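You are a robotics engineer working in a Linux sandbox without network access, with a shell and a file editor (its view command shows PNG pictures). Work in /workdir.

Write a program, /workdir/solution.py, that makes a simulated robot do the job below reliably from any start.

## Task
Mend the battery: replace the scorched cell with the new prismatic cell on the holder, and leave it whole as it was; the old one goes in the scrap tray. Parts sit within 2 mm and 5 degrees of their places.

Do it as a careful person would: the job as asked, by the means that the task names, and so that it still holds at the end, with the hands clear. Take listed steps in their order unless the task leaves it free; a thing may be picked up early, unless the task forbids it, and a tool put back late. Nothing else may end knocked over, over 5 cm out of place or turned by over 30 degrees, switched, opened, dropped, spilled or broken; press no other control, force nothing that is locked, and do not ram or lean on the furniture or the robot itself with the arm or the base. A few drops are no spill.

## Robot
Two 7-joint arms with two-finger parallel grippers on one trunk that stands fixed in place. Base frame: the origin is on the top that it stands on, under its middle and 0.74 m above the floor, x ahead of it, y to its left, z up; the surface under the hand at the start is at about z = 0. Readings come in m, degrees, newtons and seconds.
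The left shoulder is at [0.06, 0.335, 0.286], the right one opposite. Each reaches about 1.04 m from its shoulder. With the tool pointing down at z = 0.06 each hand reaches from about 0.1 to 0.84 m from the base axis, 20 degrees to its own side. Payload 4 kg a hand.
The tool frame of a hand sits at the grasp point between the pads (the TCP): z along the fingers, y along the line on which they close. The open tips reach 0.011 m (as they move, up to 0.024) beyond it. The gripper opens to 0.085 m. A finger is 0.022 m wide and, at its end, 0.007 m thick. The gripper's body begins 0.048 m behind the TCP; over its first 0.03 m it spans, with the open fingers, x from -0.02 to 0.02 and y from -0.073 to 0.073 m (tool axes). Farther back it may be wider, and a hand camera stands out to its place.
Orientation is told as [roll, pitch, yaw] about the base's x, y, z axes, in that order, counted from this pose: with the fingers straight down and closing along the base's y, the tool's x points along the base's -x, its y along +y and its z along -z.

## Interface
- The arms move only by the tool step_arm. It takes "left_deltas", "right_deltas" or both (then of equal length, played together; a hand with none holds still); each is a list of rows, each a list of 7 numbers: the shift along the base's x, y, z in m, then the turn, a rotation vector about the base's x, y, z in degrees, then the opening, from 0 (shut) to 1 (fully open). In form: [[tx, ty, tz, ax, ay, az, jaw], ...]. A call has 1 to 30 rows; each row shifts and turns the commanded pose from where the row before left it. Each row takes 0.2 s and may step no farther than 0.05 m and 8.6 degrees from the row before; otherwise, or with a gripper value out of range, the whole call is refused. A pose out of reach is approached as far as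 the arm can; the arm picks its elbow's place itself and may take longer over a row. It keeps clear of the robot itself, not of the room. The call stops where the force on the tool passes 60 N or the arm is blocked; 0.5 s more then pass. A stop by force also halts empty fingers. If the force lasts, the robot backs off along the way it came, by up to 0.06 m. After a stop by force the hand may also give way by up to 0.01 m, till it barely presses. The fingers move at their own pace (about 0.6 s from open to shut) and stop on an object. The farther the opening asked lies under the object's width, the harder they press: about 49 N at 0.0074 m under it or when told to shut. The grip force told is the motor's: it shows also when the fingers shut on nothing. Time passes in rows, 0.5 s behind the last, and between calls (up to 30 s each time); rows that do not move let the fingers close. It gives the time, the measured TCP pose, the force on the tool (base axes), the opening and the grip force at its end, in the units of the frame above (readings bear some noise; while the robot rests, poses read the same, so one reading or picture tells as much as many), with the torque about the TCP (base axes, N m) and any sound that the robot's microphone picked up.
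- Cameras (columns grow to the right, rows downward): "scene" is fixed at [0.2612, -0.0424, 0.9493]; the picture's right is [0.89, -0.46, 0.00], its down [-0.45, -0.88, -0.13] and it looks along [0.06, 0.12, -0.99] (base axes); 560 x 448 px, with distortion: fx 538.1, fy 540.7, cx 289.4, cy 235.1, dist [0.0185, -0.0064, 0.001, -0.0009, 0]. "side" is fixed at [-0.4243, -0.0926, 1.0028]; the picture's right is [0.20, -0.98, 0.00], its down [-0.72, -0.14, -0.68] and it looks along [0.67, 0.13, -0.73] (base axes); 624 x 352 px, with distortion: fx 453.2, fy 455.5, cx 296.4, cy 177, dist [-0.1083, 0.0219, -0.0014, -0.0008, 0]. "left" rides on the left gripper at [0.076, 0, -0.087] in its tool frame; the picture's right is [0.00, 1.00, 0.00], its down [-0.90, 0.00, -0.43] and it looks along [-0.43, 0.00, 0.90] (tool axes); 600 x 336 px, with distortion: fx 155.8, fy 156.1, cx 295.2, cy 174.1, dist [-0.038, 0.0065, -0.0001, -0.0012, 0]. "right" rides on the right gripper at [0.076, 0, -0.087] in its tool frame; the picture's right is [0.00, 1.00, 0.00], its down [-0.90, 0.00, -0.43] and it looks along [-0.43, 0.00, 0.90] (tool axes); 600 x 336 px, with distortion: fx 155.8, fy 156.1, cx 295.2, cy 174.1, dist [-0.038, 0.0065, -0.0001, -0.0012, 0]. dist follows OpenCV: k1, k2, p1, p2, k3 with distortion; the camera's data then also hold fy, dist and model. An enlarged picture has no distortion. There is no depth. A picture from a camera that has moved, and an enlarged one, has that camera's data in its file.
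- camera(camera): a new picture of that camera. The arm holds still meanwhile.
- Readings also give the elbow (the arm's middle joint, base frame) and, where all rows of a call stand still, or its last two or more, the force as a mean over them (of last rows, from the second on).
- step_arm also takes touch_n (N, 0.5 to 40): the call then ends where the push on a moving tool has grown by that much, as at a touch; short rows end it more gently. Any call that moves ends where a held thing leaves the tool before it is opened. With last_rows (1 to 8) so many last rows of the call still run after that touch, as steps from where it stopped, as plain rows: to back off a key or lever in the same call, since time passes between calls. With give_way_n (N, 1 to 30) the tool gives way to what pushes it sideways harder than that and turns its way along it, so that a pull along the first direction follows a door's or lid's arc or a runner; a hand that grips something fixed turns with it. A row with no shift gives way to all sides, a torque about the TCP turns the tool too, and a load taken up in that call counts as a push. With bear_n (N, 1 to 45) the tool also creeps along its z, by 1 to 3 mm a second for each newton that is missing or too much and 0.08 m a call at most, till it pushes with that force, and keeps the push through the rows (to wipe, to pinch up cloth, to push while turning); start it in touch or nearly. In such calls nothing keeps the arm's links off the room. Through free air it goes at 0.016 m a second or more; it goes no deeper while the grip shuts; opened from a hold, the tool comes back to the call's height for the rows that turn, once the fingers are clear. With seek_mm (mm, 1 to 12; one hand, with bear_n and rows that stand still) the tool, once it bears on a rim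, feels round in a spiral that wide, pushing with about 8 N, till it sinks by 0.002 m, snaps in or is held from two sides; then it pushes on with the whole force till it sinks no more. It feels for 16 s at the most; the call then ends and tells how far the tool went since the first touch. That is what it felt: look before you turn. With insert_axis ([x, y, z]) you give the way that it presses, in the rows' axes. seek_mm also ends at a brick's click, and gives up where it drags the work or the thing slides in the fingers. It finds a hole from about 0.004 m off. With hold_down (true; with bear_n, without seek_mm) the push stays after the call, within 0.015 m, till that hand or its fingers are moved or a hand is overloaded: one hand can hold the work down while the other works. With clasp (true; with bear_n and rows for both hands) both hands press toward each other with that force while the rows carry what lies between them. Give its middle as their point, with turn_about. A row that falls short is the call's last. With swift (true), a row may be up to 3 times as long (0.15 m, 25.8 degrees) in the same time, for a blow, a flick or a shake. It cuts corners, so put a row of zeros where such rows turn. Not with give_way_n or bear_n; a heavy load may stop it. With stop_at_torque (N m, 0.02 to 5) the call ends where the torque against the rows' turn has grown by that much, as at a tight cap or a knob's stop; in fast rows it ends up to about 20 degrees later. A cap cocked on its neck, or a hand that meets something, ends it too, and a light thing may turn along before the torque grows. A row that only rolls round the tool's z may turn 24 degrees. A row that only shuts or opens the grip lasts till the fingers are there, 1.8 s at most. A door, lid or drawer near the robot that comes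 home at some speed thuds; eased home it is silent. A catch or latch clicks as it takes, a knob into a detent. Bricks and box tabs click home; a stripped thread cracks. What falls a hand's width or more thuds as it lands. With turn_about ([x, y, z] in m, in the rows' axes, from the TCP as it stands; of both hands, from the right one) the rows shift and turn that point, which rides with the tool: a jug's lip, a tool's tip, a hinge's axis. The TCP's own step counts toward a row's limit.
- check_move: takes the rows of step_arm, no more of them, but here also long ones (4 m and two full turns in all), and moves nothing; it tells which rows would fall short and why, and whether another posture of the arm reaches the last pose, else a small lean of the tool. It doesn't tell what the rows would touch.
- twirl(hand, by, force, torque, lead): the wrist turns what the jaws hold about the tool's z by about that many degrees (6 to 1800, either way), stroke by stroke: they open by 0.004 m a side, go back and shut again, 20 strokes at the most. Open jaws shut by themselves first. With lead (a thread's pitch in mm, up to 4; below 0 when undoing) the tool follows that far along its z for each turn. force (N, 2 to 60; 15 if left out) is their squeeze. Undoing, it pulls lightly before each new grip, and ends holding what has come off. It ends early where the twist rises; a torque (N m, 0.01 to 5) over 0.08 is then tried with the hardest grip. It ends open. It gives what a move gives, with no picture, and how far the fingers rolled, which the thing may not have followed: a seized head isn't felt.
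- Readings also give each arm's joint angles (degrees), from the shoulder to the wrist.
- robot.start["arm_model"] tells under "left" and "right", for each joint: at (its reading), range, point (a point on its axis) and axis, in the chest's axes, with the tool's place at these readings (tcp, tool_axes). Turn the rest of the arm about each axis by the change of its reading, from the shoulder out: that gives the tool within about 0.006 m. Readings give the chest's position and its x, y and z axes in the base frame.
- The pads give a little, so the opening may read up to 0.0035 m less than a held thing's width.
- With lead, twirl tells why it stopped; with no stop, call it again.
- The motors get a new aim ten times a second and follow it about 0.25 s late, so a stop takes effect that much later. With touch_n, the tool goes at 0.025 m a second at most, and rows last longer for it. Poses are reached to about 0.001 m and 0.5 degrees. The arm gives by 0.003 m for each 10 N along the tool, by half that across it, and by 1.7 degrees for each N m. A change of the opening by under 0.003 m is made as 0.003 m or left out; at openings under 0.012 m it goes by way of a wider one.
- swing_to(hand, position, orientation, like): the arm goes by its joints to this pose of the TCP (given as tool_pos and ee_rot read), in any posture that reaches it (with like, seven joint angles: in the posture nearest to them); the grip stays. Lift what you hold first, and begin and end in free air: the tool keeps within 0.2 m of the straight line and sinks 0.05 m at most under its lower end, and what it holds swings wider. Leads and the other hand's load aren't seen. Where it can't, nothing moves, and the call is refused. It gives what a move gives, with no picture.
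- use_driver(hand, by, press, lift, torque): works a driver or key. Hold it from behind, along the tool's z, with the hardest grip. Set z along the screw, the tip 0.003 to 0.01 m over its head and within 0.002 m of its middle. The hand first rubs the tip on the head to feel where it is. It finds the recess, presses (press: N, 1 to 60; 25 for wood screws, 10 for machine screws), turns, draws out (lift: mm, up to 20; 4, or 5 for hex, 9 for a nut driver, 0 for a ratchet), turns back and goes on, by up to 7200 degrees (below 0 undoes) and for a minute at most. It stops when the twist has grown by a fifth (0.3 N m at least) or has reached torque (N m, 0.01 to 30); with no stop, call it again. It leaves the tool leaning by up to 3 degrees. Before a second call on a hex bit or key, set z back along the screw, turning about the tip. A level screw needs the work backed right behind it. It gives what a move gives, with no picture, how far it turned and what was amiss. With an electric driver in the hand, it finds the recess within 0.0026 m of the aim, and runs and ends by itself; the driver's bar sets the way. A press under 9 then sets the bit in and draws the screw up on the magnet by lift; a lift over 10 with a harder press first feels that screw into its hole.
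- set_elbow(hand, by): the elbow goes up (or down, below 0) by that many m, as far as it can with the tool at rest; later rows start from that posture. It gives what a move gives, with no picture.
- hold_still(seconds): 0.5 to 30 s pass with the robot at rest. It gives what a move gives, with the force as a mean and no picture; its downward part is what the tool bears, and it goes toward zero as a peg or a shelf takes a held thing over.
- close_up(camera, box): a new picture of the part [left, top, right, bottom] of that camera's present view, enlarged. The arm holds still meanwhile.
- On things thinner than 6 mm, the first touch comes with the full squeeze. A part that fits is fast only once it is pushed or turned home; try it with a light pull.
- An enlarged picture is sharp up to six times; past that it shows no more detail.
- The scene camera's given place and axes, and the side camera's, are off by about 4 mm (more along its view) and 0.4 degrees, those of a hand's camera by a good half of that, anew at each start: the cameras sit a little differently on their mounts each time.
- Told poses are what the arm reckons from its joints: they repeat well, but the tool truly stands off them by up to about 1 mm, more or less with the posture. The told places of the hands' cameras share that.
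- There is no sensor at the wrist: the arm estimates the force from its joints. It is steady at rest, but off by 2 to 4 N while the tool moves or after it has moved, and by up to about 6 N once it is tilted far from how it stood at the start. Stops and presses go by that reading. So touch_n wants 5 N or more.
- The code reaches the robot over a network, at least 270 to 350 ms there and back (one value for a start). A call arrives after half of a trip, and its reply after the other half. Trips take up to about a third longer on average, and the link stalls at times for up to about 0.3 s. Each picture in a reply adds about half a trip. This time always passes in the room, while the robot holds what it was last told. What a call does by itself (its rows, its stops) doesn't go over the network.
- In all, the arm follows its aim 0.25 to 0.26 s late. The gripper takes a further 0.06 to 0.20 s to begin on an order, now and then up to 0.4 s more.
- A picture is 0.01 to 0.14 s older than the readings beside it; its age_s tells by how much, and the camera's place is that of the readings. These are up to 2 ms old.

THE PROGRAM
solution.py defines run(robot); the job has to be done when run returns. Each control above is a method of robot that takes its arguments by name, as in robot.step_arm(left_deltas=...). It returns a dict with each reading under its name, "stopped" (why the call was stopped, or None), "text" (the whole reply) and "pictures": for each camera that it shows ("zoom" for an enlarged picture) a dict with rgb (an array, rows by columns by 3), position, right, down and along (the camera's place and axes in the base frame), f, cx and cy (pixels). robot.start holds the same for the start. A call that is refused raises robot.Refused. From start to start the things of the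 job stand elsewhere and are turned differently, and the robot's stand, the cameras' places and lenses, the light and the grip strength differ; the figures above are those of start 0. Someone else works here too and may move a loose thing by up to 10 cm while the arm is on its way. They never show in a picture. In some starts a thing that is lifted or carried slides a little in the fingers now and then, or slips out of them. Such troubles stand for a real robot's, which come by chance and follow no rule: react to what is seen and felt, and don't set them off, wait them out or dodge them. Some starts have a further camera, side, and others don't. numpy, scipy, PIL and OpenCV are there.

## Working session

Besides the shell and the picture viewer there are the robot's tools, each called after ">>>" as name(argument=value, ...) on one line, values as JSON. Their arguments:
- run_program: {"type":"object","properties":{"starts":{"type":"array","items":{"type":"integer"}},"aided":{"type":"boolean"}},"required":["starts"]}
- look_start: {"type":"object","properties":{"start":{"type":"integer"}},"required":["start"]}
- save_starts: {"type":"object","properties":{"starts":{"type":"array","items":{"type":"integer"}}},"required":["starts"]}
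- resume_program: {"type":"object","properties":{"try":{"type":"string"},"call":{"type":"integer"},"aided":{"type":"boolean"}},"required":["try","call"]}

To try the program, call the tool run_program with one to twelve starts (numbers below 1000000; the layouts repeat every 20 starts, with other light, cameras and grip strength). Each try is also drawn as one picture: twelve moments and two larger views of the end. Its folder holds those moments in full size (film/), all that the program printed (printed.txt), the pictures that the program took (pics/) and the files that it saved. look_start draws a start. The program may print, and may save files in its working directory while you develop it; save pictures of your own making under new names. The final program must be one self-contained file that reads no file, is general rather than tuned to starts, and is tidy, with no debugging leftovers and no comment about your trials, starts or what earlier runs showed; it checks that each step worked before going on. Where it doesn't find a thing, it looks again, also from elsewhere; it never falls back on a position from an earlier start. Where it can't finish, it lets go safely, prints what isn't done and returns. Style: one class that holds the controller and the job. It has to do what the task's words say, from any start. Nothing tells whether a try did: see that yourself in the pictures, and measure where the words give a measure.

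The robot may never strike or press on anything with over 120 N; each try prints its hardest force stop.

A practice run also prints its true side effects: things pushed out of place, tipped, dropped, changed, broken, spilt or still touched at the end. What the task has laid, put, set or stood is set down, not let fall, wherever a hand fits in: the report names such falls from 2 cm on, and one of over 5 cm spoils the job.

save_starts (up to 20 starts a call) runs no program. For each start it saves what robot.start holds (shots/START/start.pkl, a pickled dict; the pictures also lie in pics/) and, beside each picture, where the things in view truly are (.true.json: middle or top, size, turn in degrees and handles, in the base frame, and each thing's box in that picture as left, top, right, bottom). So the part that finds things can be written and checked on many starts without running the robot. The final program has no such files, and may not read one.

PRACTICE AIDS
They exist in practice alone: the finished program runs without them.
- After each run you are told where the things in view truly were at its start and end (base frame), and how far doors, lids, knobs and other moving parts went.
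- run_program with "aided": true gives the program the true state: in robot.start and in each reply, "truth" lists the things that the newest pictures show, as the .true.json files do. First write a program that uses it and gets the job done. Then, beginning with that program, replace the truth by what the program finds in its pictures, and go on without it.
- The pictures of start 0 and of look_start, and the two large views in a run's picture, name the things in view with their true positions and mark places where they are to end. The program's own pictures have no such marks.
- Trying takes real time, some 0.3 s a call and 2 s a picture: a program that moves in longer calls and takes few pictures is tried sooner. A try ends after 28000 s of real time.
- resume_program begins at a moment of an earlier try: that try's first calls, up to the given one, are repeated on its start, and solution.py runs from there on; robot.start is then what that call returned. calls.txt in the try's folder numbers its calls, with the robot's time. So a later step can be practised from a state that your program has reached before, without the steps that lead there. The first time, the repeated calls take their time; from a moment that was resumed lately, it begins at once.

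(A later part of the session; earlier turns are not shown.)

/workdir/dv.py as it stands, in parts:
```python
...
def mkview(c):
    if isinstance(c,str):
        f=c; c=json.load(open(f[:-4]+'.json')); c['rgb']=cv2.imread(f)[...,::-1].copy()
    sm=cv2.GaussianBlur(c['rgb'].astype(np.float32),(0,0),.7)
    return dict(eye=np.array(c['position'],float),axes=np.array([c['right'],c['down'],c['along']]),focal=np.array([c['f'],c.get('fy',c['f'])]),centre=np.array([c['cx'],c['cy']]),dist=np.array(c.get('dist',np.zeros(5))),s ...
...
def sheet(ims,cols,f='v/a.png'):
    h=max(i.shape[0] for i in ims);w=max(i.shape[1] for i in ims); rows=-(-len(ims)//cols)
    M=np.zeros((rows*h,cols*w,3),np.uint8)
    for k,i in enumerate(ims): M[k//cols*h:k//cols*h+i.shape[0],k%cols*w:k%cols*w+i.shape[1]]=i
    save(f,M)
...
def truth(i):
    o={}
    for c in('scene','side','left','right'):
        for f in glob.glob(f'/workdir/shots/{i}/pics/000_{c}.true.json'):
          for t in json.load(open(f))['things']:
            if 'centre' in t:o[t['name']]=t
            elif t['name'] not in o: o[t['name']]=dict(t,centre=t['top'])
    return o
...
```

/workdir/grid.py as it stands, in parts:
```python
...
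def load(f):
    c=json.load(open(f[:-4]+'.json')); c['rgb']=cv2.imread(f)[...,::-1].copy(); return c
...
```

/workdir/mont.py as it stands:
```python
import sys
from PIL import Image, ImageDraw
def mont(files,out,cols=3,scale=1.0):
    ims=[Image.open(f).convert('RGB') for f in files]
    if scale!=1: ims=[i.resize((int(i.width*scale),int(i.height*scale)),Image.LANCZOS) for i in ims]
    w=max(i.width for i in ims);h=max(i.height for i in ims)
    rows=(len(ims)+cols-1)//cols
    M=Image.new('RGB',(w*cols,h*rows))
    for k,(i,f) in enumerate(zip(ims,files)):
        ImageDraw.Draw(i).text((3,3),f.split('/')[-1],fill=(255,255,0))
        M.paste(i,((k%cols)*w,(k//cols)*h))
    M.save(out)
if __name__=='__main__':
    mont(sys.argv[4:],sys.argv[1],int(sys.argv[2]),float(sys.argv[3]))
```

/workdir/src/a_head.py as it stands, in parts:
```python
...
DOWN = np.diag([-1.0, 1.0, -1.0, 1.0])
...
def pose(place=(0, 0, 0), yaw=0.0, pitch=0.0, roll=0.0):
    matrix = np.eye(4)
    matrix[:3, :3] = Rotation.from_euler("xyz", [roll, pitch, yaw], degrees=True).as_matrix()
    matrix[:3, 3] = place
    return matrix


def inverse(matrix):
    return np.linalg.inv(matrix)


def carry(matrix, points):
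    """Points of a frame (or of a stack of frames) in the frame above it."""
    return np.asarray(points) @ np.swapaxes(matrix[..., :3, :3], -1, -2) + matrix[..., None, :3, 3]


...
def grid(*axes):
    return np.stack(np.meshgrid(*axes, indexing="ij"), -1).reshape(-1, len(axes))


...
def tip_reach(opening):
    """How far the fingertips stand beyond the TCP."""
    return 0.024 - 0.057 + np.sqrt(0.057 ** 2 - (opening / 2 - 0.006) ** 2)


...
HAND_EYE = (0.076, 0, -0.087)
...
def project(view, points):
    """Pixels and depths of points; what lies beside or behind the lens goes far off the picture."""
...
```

```bash
cd /workdir; python3 mont.py v/a.png 2 1.3 start0/pics/000_scene.png start0/pics/000_side.png start0/pics/000_left.png start0/pics/000_right.png; python3 - <<'E'
import pickle,json
s=pickle.load(open('shots/2/start.pkl','rb'))
for k,v in s.items():
    if k=='pictures':
        for c,p in v.items(): print(c,{a:(b.shape if a=='rgb' else b) for a,b in p.items()})
    elif k!='text': print(k,v)
print(json.dumps(json.load(open('shots/2/pics/000_scene.true.json')))[:3500])
E
```

```text
stopped None
clock 0.0
left_tool_pos [0.4224, 0.182, 0.2757]
left_ee_rot [0.0, 0.0, 0.1]
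left_force [0.0, 0.0, 0.0]
left_torque [0.0, 0.0, 0.0]
left_opening 0.0852
left_finger_force 0.1
left_joint angles [-8.1, 17.5, -39.7, 96.1, 11.7, 70.6, 145.8]
left_elbow [0.1799, 0.3541, 0.688]
right_tool_pos [0.4208, -0.1855, 0.2708]
right_ee_rot [0.0, 0.0, 0.0]
right_force [0.0, 0.0, 0.0]
right_torque [0.0, 0.0, 0.0]
right_opening 0.0852
right_finger_force 0.1
right_joint angles [-14.4, 19.4, -48.2, 97.1, 15.3, 70.4, 142.6]
right_elbow [0.189, -0.3711, 0.6841]
chest position [0.0002, -0.0, 0.2858]
chest axes [[1.0, 0.0, 0.0], [0.0, 1.0, 0.0], [0.0, 0.0, 1.0]]
scene {'position': array([0.0911, 0.1705, 0.89  ]), 'right': array([-0.2784, -0.9605,  0.    ]), 'down': array([-0.8769,  0.2542, -0.4081]), 'along': array([ 0.3919, -0.1136, -0.913 ]), 'f': 575.2, 'cx': 289.4, 'cy': 235.1, 'fy': 577.9, 'dist': array([ 0.0185, -0.0064,  0.001 , -0.0009,  0.    ]), 'model': 'radial', 'age_s': 0.07, 'rgb': (448, 560, 3)}
right {'position': array([ 0.3452, -0.186 ,  0.3586]), 'right': array([ 0.0016,  1.    , -0.0016]), 'down': array([ 9.024e-01, -9.000e-04,  4.309e-01]), 'along': array([ 0.4309, -0.0022, -0.9024]), 'f': 155.8, 'cx': 295.2, 'cy': 174.1, 'fy': 156.1, 'dist': array([-0.038 ,  0.0065, -0.0001, -0.0012,  0.    ]), 'model': 'radial', 'age_s': 0.031, 'rgb': (336, 600, 3)}
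left {'position': array([0.3463, 0.1819, 0.3641]), 'right': array([ 5.0e-04,  1.0e+00, -1.5e-03]), 'down': array([9.022e-01, 2.000e-04, 4.315e-01]), 'along': array([ 0.4315, -0.0016, -0.9022]), 'f': 155.8, 'cx': 295.2, 'cy': 174.1, 'fy': 156.1, 'dist': array([-0.038 ,  0.0065, -0.0001, -0.0012,  0.    ]), 'model': 'radial', 'age_s': 0.052, 'rgb': (336, 600, 3)}
side {'position': array([-0.4999, -0.1551,  0.8422]), 'right': array([ 0.2427, -0.9701,  0.    ]), 'down': array([-0.5994, -0.15  , -0.7863]), 'along': array([ 0.7627,  0.1908, -0.6179]), 'f': 453.2, 'cx': 296.4, 'cy': 177.0, 'fy': 455.5, 'dist': array([-0.1083,  0.0219, -0.0014, -0.0008,  0.    ]), 'model': 'radial', 'age_s': 0.077, 'rgb': (352, 624, 3)}
arm_model {'left': {'at': [-8.15, 17.48, -39.67, 96.15, 11.73, 70.56, 145.81], 'range': [[-175.0, 175.0], [-126.0, 126.0], [-175.0, 175.0], [2.0, 145.0], [-175.0, 175.0], [-117.0, 117.0], [-175.0, 175.0]], 'point': [[0.06, 0.33, -0.1283], [0.0592, 0.3353, 0.0], [0.1209, 0.3506, 0.2007], [0.1803, 0.3541, 0.4026], [0.3399, 0.2384, 0.3346], [0.4225, 0.1822, 0.2995], [0.4225, 0.1819, 0.132]], 'axis': [[0.0, 0.0, -1.0], [-0.1417, 0.9899, 0.0], [0.2973, 0.0426, 0.9538], [0.4937, 0.8483, -0.1917], [0.7807, -0.5294, -0.332], [0.5613, 0.8276, 0.0001], [0.0008, -0.0004, -1.0]], 'slides': [False, False, False, False, False, False, False], 'tcp': [0.4226, 0.1819, -0.01], 'tool_axes': [[-1.0, -0.0009, -0.0008], [-0.0009, 1.0, -0.0004], [0.0008, -0.0004, -1.0]]}, 'right': {'at': [-14.38, 19.4, -48.24, 97.09, 15.27, 70.37, 142.56], 'range': [[-175.0, 175.0], [-126.0, 126.0], [-175.0, 175.0], [2.0, 145.0], [-175.0, 175.0], [-117.0, 117.0], [-175.0, 175.0]], 'point': [[0.06, -0.33, -0.1283], [0.0587, -0.3352, 0.0], [0.1248, -0.3587, 0.1985], [0.1892, -0.3709, 0.3985], [0.3418, -0.2463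, 0.33], [0.4209, -0.1855, 0.2944], [0.4208, -0.1854, 0.127]], 'axis': [[0.0, 0.0, 1.0], [0.2483, 0.9687, 0.0], [-0.3218, 0.0825, -0.9432], [-0.5162, 0.8198, 0.2478], [-0.7479, -0.5725, 0.336], [-0.6078, 0.7941, -0.0002], [-0.0001, 0.0002, 1.0]], 'slides': [False, False, False, False, False, False, False], 'tcp': [0.4208, -0.1855, -0.0151], 'tool_axes': [[-1.0, 0.0, -0.0001], [0.0, 1.0, -0.0002], [0.0001, -0.0002, -1.0]]}}
{"time_s": 0.0, "things": [{"name": "battery case", "centre": [0.348, 0.0, 0.031], "size": [0.13, 0.06, 0.062], "yaw": -91.0, "tilt": 0, "foot_top_z": [0.0, 0.062], "box": [304, 270, 391, 313]}, {"name": "prismatic cell", "centre": [0.247, -0.091, 0.044], "size": [0.024, 0.052, 0.088], "yaw": -164.0, "tilt": 0, "foot_top_z": [0.0, 0.088], "box": [403, 301, 450, 345]}, {"name": "battery case lid", "centre": [0.348, 0.0, 0.087], "size": [0.124, 0.06, 0.077], "yaw": -91.0, "tilt": 0, "foot_top_z": [0.048, 0.125], "box": [305, 234, 398, 304]}, {"name": "scrap tray", "top": [0.509, 0.156, 0.004], "size": [0.14, 0.11], "yaw": -135.0}, {"name": "leaflet", "centre": [0.53, -0.213, 0.133], "size": [0.42, 0.193, 0.265], "yaw": -145.0, "tilt": 0, "foot_top_z": [0.0, 0.265], "box": [302, -1, 585, 271]}, {"name": "scrap tray", "centre": [0.509, 0.156, 0.015], "size": [0.15, 0.12, 0.03], "yaw": -135.0, "tilt": 0, "foot_top_z": [0.0, 0.03], "box": [172, 184, 284, 271]}, {"name": "holder", "centre": [0.148, -0.177, 0.011], "size": [0.07, 0.086, 0.022], "yaw": -135.0, "tilt": 0, "foot_top_z": [0.0, 0.022], "box": [464, 338, 531, 413]}]}
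```

View /workdir/v/a.png

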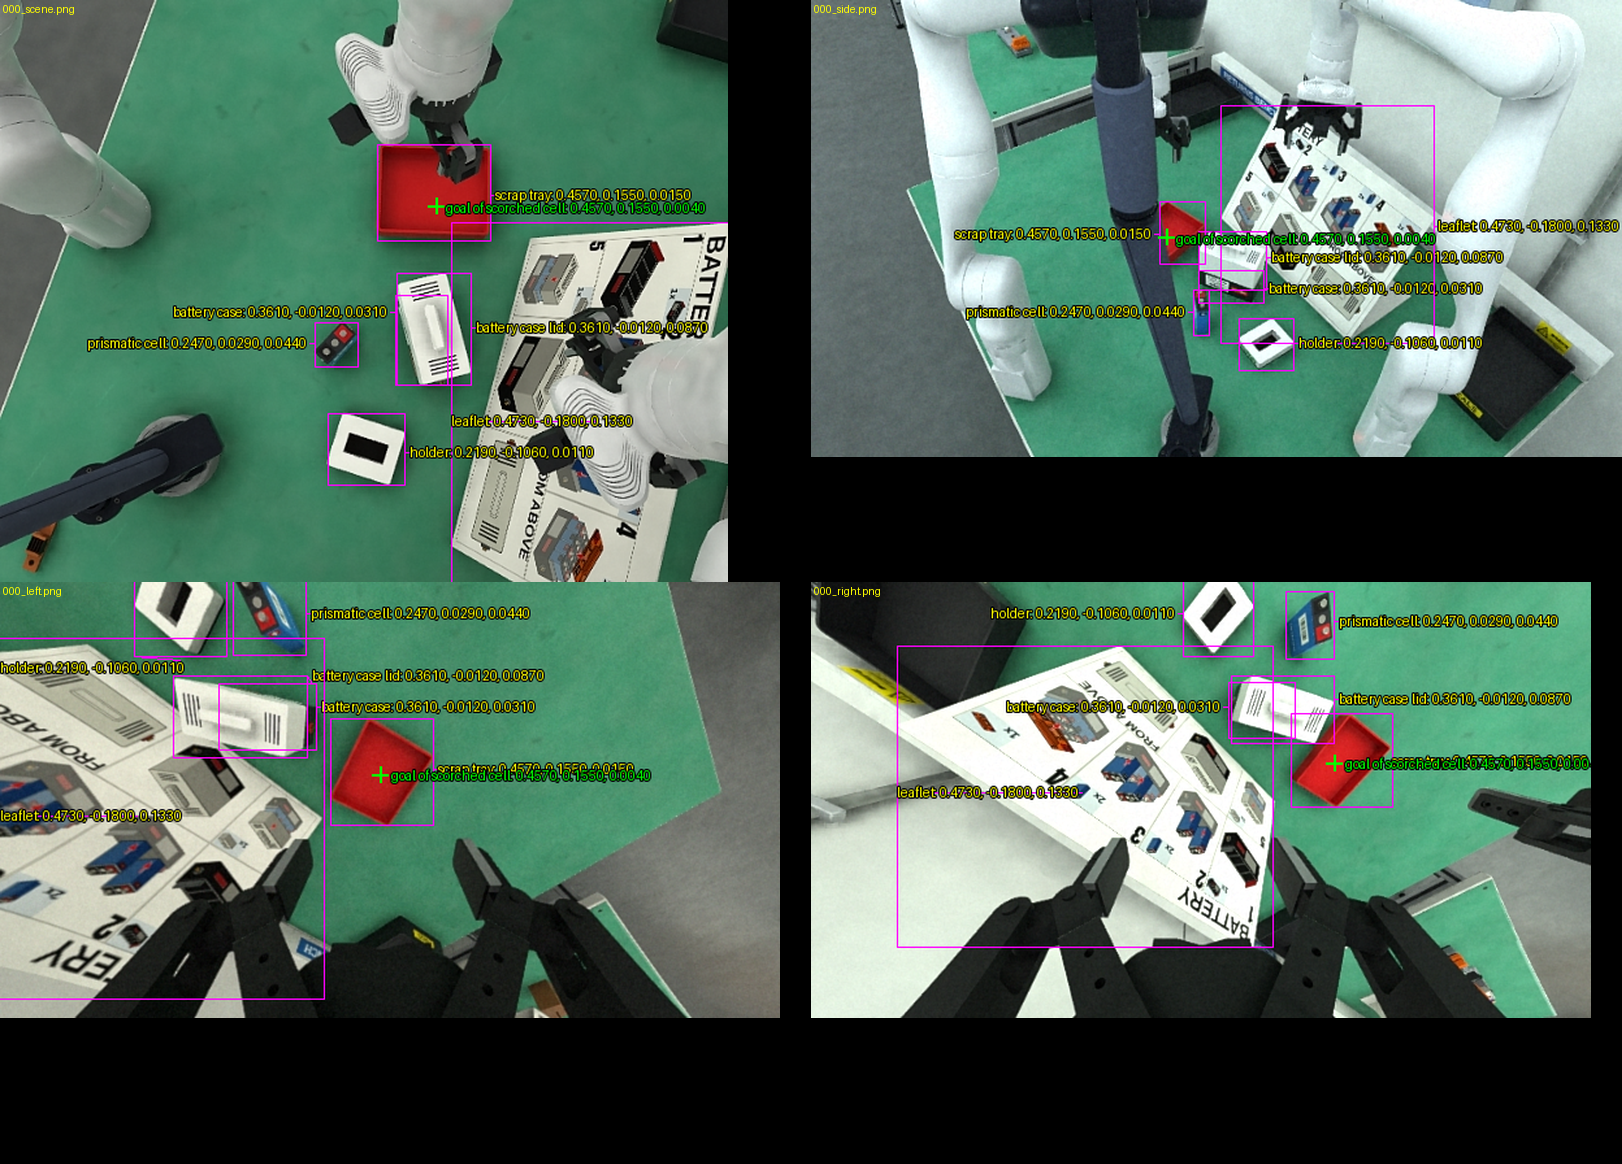

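```bash
cd /workdir; cat > t.py <<'E'
from dv import *
for i in range(20):
    t=truth(i); s=pickle.load(open(f'shots/{i}/start.pkl','rb'))
    print(i,' | '.join('%s %.3f %.3f %4d'%(n[:7],*t[n]['centre'][:2],t[n]['yaw']) if n in t else n+' -' for n in('battery case','prismatic cell','scrap tray','holder','leaflet')),'side' in s['pictures'], s['left_tool_pos'],s['right_tool_pos'],[n for n in t if n not in('battery case','prismatic cell','scrap tray','holder','leaflet','battery case lid')])
ims=[cv2.resize(cv2.imread(f'shots/{i}/pics/000_scene.png')[...,::-1],None,fx=.68,fy=.68,interpolation=cv2.INTER_AREA).copy() for i in range(20)]
for i,m in enumerate(ims): cv2.putText(m,str(i),(5,22),0,.8,(255,255,0),2)
sheet(ims,5)
E
python3 t.py; ls runs/011_start9/pics; python3 mont.py v/b.png 3 1 runs/011_start9/pics/*zoom.png
```

```text
0 battery 0.361 -0.012 -104 | prismat 0.247 0.029  110 | scrap t 0.457 0.155  151 | holder 0.219 -0.106 -135 | leaflet 0.473 -0.180 -133 True [0.4299, 0.1615, 0.2737] [0.4379, -0.1403, 0.3369] []
1 battery 0.471 -0.115  -95 | prismat 0.320 -0.177   48 | scrap t 0.450 0.070  -90 | holder 0.430 -0.420  -90 | leaflet 0.673 -0.205  -98 True [0.5404, 0.0557, 0.3104] [0.4571, -0.2931, 0.3106] []
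2 battery 0.348 0.000  -91 | prismat 0.247 -0.091 -164 | scrap t 0.509 0.156 -135 | holder 0.148 -0.177 -135 | leaflet 0.530 -0.213 -145 True [0.4224, 0.182, 0.2757] [0.4208, -0.1855, 0.2708] []
3 battery 0.210 -0.171 -110 | prismat 0.422 -0.383   65 | scrap t 0.350 0.120  -90 | holder 0.330 -0.370  -90 | leaflet 0.567 -0.125  -86 True [0.4597, -0.0164, 0.3629] [0.3811, -0.4974, 0.3423] []
4 battery 0.255 -0.051 -135 | prismat 0.179 -0.030  -21 | scrap t 0.509 0.156 -135 | holder - | leaflet 0.519 -0.111 -135 True [0.3582, 0.1153, 0.3578] [0.4613, -0.287, 0.327] []
5 battery 0.112 -0.076  -69 | prismat 0.198 -0.042    9 | scrap t 0.193 0.109   22 | holder 0.180 -0.220  -90 | leaflet 0.458 0.128  -73 True [0.5432, 0.0283, 0.2962] [0.402, -0.3661, 0.2969] ['seal bin']
6 battery 0.352 -0.082   -7 | prismat 0.464 -0.177   70 | scrap t 0.198 0.085  -45 | holder 0.530 -0.276  -45 | leaflet 0.587 0.018  -48 True [0.4562, 0.058, 0.3627] [0.4642, -0.2831, 0.2534] []
7 battery 0.395 -0.094   -3 | prismat 0.696 0.105  -17 | scrap t 0.382 0.090  168 | holder 0.620 0.030    0 | leaflet 0.490 0.312   -9 True [0.437, 0.1437, 0.3389] [0.4946, -0.2967, 0.2786] []
8 battery 0.328 -0.199 -101 | prismat 0.141 -0.175  -45 | scrap t 0.300 0.120  -90 | holder 0.280 -0.370  -90 | leaflet 0.505 -0.279  -88 True [0.4581, -0.0411, 0.3624] [0.3835, -0.4956, 0.353] ['seal bin']
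9 battery 0.229 -0.061  -97 | prismat 0.232 -0.213  -37 | scrap t 0.300 0.120  -90 | holder 0.280 -0.370  -90 | leaflet 0.530 -0.248  -89 True [0.5373, 0.0835, 0.3007] [0.5227, -0.4121, 0.2973] ['seal bin', 'tag bin']
10 battery 0.365 -0.100   24 | prismat 0.637 0.092 -158 | scrap t 0.337 0.088  -16 | holder 0.588 0.051    1 | leaflet 0.404 0.333  -14 True [0.4463, 0.1089, 0.2883] [0.3826, -0.255, 0.3488] []
11 battery 0.426 -0.108   22 | prismat 0.388 -0.235  -72 | scrap t 0.198 0.085  -45 | holder 0.530 -0.276  -45 | leaflet 0.572 0.041  -38 True [0.4468, 0.1088, 0.2698] [0.3688, -0.2742, 0.3247] []
12 battery 0.347 -0.019  -86 | prismat 0.246 -0.112  140 | scrap t 0.161 0.052  -32 | holder 0.460 -0.134  -45 | leaflet 0.556 0.081  -42 True [0.443, 0.1233, 0.3378] [0.4173, -0.1929, 0.3467] []
13 battery 0.260 -0.138 -128 | prismat -0.002 -0.136  138 | scrap t 0.337 0.067 -124 | holder - | leaflet 0.528 -0.139 -144 True [0.5425, -0.0279, 0.2837] [0.4846, -0.5505, 0.2938] ['seal bin']
14 battery 0.241 0.092  154 | prismat 0.096 0.013  142 | scrap t 0.509 0.156 -135 | holder 0.148 -0.177 -135 | leaflet 0.585 -0.142 -136 True [0.4213, 0.4525, 0.357] [0.3752, -0.0305, 0.2941] []
15 battery 0.242 -0.140  -76 | prismat 0.141 -0.090 -102 | scrap t 0.250 0.170  -90 | holder 0.230 -0.320  -90 | leaflet 0.508 -0.111  -74 True [0.4591, -0.0346, 0.3624] [0.498, -0.5603, 0.2738] ['seal bin']
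16 battery 0.300 0.082 -117 | prismat 0.116 -0.255  -90 | scrap t 0.300 0.270  -90 | holder 0.280 -0.220  -90 | leaflet 0.527 -0.103  -80 True [0.4799, 0.4905, 0.2955] [0.3768, 0.0061, 0.3509] ['tag bin']
17 battery 0.231 -0.146 -136 | prismat 0.380 -0.299   13 | scrap t 0.300 0.120  -90 | holder 0.280 -0.370  -90 | leaflet 0.539 -0.041  -90 True [0.4597, -0.0003, 0.3624] [0.4647, -0.5195, 0.2619] ['seal bin']
18 battery 0.255 -0.185  -16 | prismat 0.059 -0.174   97 | scrap t 0.250 0.120  -90 | holder 0.230 -0.370  -90 | leaflet 0.508 -0.065 -104 True [0.4594, -0.0217, 0.3624] [0.3834, -0.4603, 0.3271] ['seal bin']
19 battery 0.250 0.073 -127 | prismat 0.223 -0.083  -92 | scrap t 0.391 -0.002   21 | holder 0.148 -0.177 -135 | leaflet 0.550 -0.200 -120 True [0.5438, 0.4033, 0.285] [0.4453, -0.113, 0.2711] []
000_left.json
000_left.png
000_right.json
000_right.png
000_scene.json
000_scene.png
000_side.json
000_side.png
007_zoom.json
007_zoom.png
009_zoom.json
009_zoom.png
011_zoom.json
011_zoom.png
014_zoom.json
014_zoom.png
016_zoom.json
016_zoom.png
018_zoom.json
018_zoom.png
```

View /workdir/v/a.png

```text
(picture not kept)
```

View /workdir/v/b.png

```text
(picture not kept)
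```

```bash
cd /workdir; cat > t.py <<'E'
from dv import *
import re
def tool_of(v):
    L=np.array([[0,1,0],[-.902,0,-.431],[-.431,0,.902]])
    return L
def eye_error(views, tools, openings):
    shift = np.zeros(3)
    for step in (0.001, 0.0004, 0.00015):
        shifts = shift + step * grid(*[np.arange(-6, 7)] * 3)
        scores = 0
        for view, tool, opening in zip(views, tools, openings):
            tip = tip_reach(opening)
            for side in (-1, 1):
                def seen(y, z):
                    points = grid([0.011], side * (opening / 2 + np.atleast_1d(y)), tip - np.atleast_1d(z))
                    x, y = np.moveaxis(project(view, carry(tool, points - shifts[:, None]))[0], -1, 0).astype(np.float32)
                    return np.log(cv2.remap(view["smooth"], x, y, cv2.INTER_LINEAR) + 20)
                along, across = np.linspace(0.003, 0.034, 12), np.linspace(0.0025, 0.0055, 3)
                gap=max(step*.7,.0002)
                scores += np.minimum(seen(A + gap, along) - seen(A - gap, along), 0.5).mean((1, 2))*2
                for a,b in ((seen(B - gap, along),seen(B + gap, along)),(seen(across, gap),seen(across, -gap))):
                    scores += np.minimum(np.abs(a-b).max(-1),.4).mean(1)
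                scores += .5*np.minimum(seen(across, C- gap) - seen(across, C+gap), 0.4).mean((1, 2))
        shift = shifts[scores.argmax()]
    return shift,scores.max()/len(views)
A,B,C=.0015,.0069,.0374
print(open('runs/011_start9/printed.txt').read()[-900:])
s=pickle.load(open('shots/9/start.pkl','rb'))
ims=[]
for h,fs in(('right',(7,9,11)),('left',(14,16,18))):
    T0=pose(s[h+'_tool_pos'],*s[h+'_ee_rot'][::-1])@DOWN; p=s['pictures'][h]
    print(h,carry(inverse(T0),p['position'][None]),np.array([p['right'],p['down'],p['along']])@T0[:3,:3])
    print(json.load(open(f'runs/011_start9/pics/{fs[0]:03d}_zoom.json')))
E
python3 t.py; ls runs/00[4-8]_start2/pics | head -120 | tr '\n' ' '
```

```text
 0.12, 0.015], 'size': [0.15, 0.12, 0.03], 'yaw': -90.0, 'tilt': 0, 'foot_top_z': [0.0, 0.03]}, {'name': 'tag bin', 'centre': [0.61, 0.38, 0.025], 'size': [0.18, 0.22, 0.05], 'yaw': -90.0, 'tilt': 0, 'foot_top_z': [0.0, 0.05]}, {'name': 'holder', 'centre': [0.28, -0.37, 0.011], 'size': [0.07, 0.086, 0.022], 'yaw': -90.0, 'tilt': 0, 'foot_top_z': [0.0, 0.022]}]}
grip 5.6 r [0.3939, -0.3054, 0.4101] [-0.1, 0.2, -50.3] F [1.1, 1.8, 0.9] op 0.0851 0.0  
grip 7.9 r [0.3938, -0.3055, 0.4101] [0.1, 0.0, -50.3] F [0.0, 1.7, -0.1] op 0.042 0.1  
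grip 9.9 r [0.3939, -0.3054, 0.4101] [0.1, 0.0, -50.3] F [0.0, 1.7, -0.1] op 0.014 0.0  
grip 11.6 l [0.5373, 0.0837, 0.3007] [0.0, -0.1, 0.0] F [0.0, -0.4, 0.0] op 0.0851 0.0  
grip 13.6 l [0.5373, 0.0837, 0.3006] [0.0, -0.1, 0.0] F [-0.1, -0.4, 0.1] op 0.0428 0.0  
grip 15.6 l [0.5373, 0.0838, 0.3006] [0.0, -0.1, 0.0] F [-0.1, -0.5, 0.0] op 0.014 0.1  

right [[ 0.0752 -0.0001 -0.0874]] [[-0.0011  1.      0.0011]
 [-0.9028 -0.0005 -0.4301]
 [-0.4301 -0.0014  0.9028]]
{'position': [0.3464, -0.2477, 0.4979], 'right': [0.7692, 0.6391, -0.0028], 'down': [0.5786, -0.6947, 0.4272], 'along': [0.2711, -0.3303, -0.9041], 'f': 494.5, 'cx': 299.6, 'cy': 12.9, 'age_s': 0.046}
left [[ 0.0759 -0.0002 -0.0882]] [[ 0.      1.      0.0018]
 [-0.9034  0.0007 -0.4287]
 [-0.4287 -0.0016  0.9034]]
{'position': [0.4612, 0.0835, 0.3887], 'right': [0.0, 1.0, -0.0018], 'down': [0.9027, 0.0007, 0.4303], 'along': [0.4303, -0.0016, -0.9027], 'f': 494.5, 'cx': 299.6, 'cy': 12.9, 'age_s': 0.04}
runs/004_start2/pics: 000_left.json 000_left.png 000_right.json 000_right.png 000_scene.json 000_scene.png 000_side.json 000_side.png 004_left.json 004_left.png 006_left.json 006_left.png 007_zoom.json 007_zoom.png 009_zoom.json 009_zoom.png 015_zoom.json 015_zoom.png 031_zoom.json 031_zoom.png 033_right.json 033_right.png 035_zoom.json 035_zoom.png  runs/005_start2/pics: 036_zoom.json 036_zoom.png 037_scene.json 037_scene.png 038_side.json 038_side.png 046_right.json 046_right.png 049_zoom.json 049_zoom.png 056_zoom.json 056_zoom.png 068_zoom.json 068_zoom.png 071_zoom.json 071_zoom.png 072_zoom.json 072_zoom.png 080_zoom.json 080_zoom.png 083_zoom.json 083_zoom.png 084_zoom.json 084_zoom.png  runs/006_start2/pics: 086_zoom.json 086_zoom.png 087_side.json 087_side.png 092_zoom.json 092_zoom.png 100_zoom.json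 100_zoom.png 101_zoom.json 101_zoom.png 113_zoom.json 113_zoom.png 118_zoom.json 118_zoom.png 125_zoom.json 125_zoom.png  runs/007_start2/pics: 127_zoom.json 127_zoom.png 128_side.json 128_side.png 137_zoom.json 137_zoom.png 146_zoom.json 146_zoom.png 151_zoom.json 151_zoom.png 156_zoom.json 156_zoom.png  runs/008_start2/pics: 158_zoom.json 158_zoom.png 159_side.json 159_side.png 165_zoom.json 165_zoom.png 178_zoom.json 178_zoom.png 181_zoom.json 181_zoom.png 187_zoom.json 187_zoom.png 
```

```bash
cd /workdir; cat > t.py <<'E'
from dv import *
AX=np.array([[0,1,0],[-.9030,0,-.4296],[-.4296,0,.9030]])
def eye_error(views, openings):
    shift = np.zeros(3)
    for step in (0.001, 0.0004, 0.00015):
        shifts = shift + step * grid(*[np.arange(-6, 7)] * 3)
        scores = 0
        for view, opening in zip(views, openings):
            tip = tip_reach(opening)
            for side in (-1, 1):
                def seen(y, z):
                    points = grid([0.011], side * (opening / 2 + np.atleast_1d(y)), tip - np.atleast_1d(z))
                    x, y = np.moveaxis(project(view, points - shifts[:, None])[0], -1, 0).astype(np.float32)
                    return np.log(cv2.remap(view["smooth"], x, y, cv2.INTER_LINEAR,borderMode=cv2.BORDER_REPLICATE) + 20)
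                along, across = np.linspace(0.003, 0.034, 12), np.linspace(0.0025, 0.0055, 3)
                gap=max(step*.7,.0002)
                scores += np.minimum(seen(A + gap, along) - seen(A - gap, along), 0.5).mean((1, 2))*2
                for a,b in ((seen(B - gap, along),seen(B + gap, along)),(seen(across, gap),seen(across, -gap))):
                    scores += np.minimum(np.abs(a-b).max(-1),.4).mean(1)
                scores += .5*np.minimum(seen(across, C- gap) - seen(across, C+gap), 0.4).mean((1, 2))
        shift = shifts[scores.argmax()]
    return shift*1000,scores.max()/len(views)
A,B,C=.0015,.0069,.0374
ims=[]
for h,fs,op in(('right',(7,9,11),(.0851,.042,.014)),('left',(14,16,18),(.0851,.0428,.014))):
    vs=[dict(mkview(f'runs/011_start9/pics/{f:03d}_zoom.png'),eye=np.array(HAND_EYE),axes=AX) for f in fs]
    for v,o in zip(vs,op): print(h,o,eye_error([v],[o]))
    t=time.time(); e,sc=eye_error(vs,op); print(e,sc,time.time()-t)
    for v,o in zip(vs,op):
        im=cv2.resize((255*(v['rgb']/255.)**.6).astype(np.uint8),None,fx=1,fy=1)
        for side in(-1,1):
            P=np.array([[.011,side*(o/2+y),tip_reach(o)-z] for y,z in((A,0),(B,0),(B,C),(A,C))])-e/1000
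            for u in project(v,P)[0]: cv2.circle(im,tuple(np.rint(u*16).astype(int)),20,(255,0,255),-1,cv2.LINE_AA,4)
        ims.append(im)
sheet(ims,3)
E
python3 t.py; python3 mont.py v/b.png 3 1 runs/005_start2/pics/08[034]_zoom.png runs/006_start2/pics/{100,101,113,118}_zoom.png runs/005_start2/pics/{068,071}_zoom.png
```

```text
right 0.0851 (array([-5.85,  2.15,  9.3 ]), np.float32(2.5742276))
right 0.042 (array([-5.8,  2. ,  8.9]), np.float32(2.9020443))
right 0.014 (array([-5.5,  2. ,  8.3]), np.float32(2.8233855))
[-5.8  2.   9.3] 2.8152783 0.13959026336669922
left 0.0851 (array([-3.  ,  0.6 ,  2.25]), np.float32(3.336919))
left 0.0428 (array([-2.85,  0.75,  2.3 ]), np.float32(3.0459733))
left 0.014 (array([-2.15,  0.75,  0.65]), np.float32(3.0575926))
[-2.85  0.75  2.1 ] 3.0306044 0.14055562019348145
```

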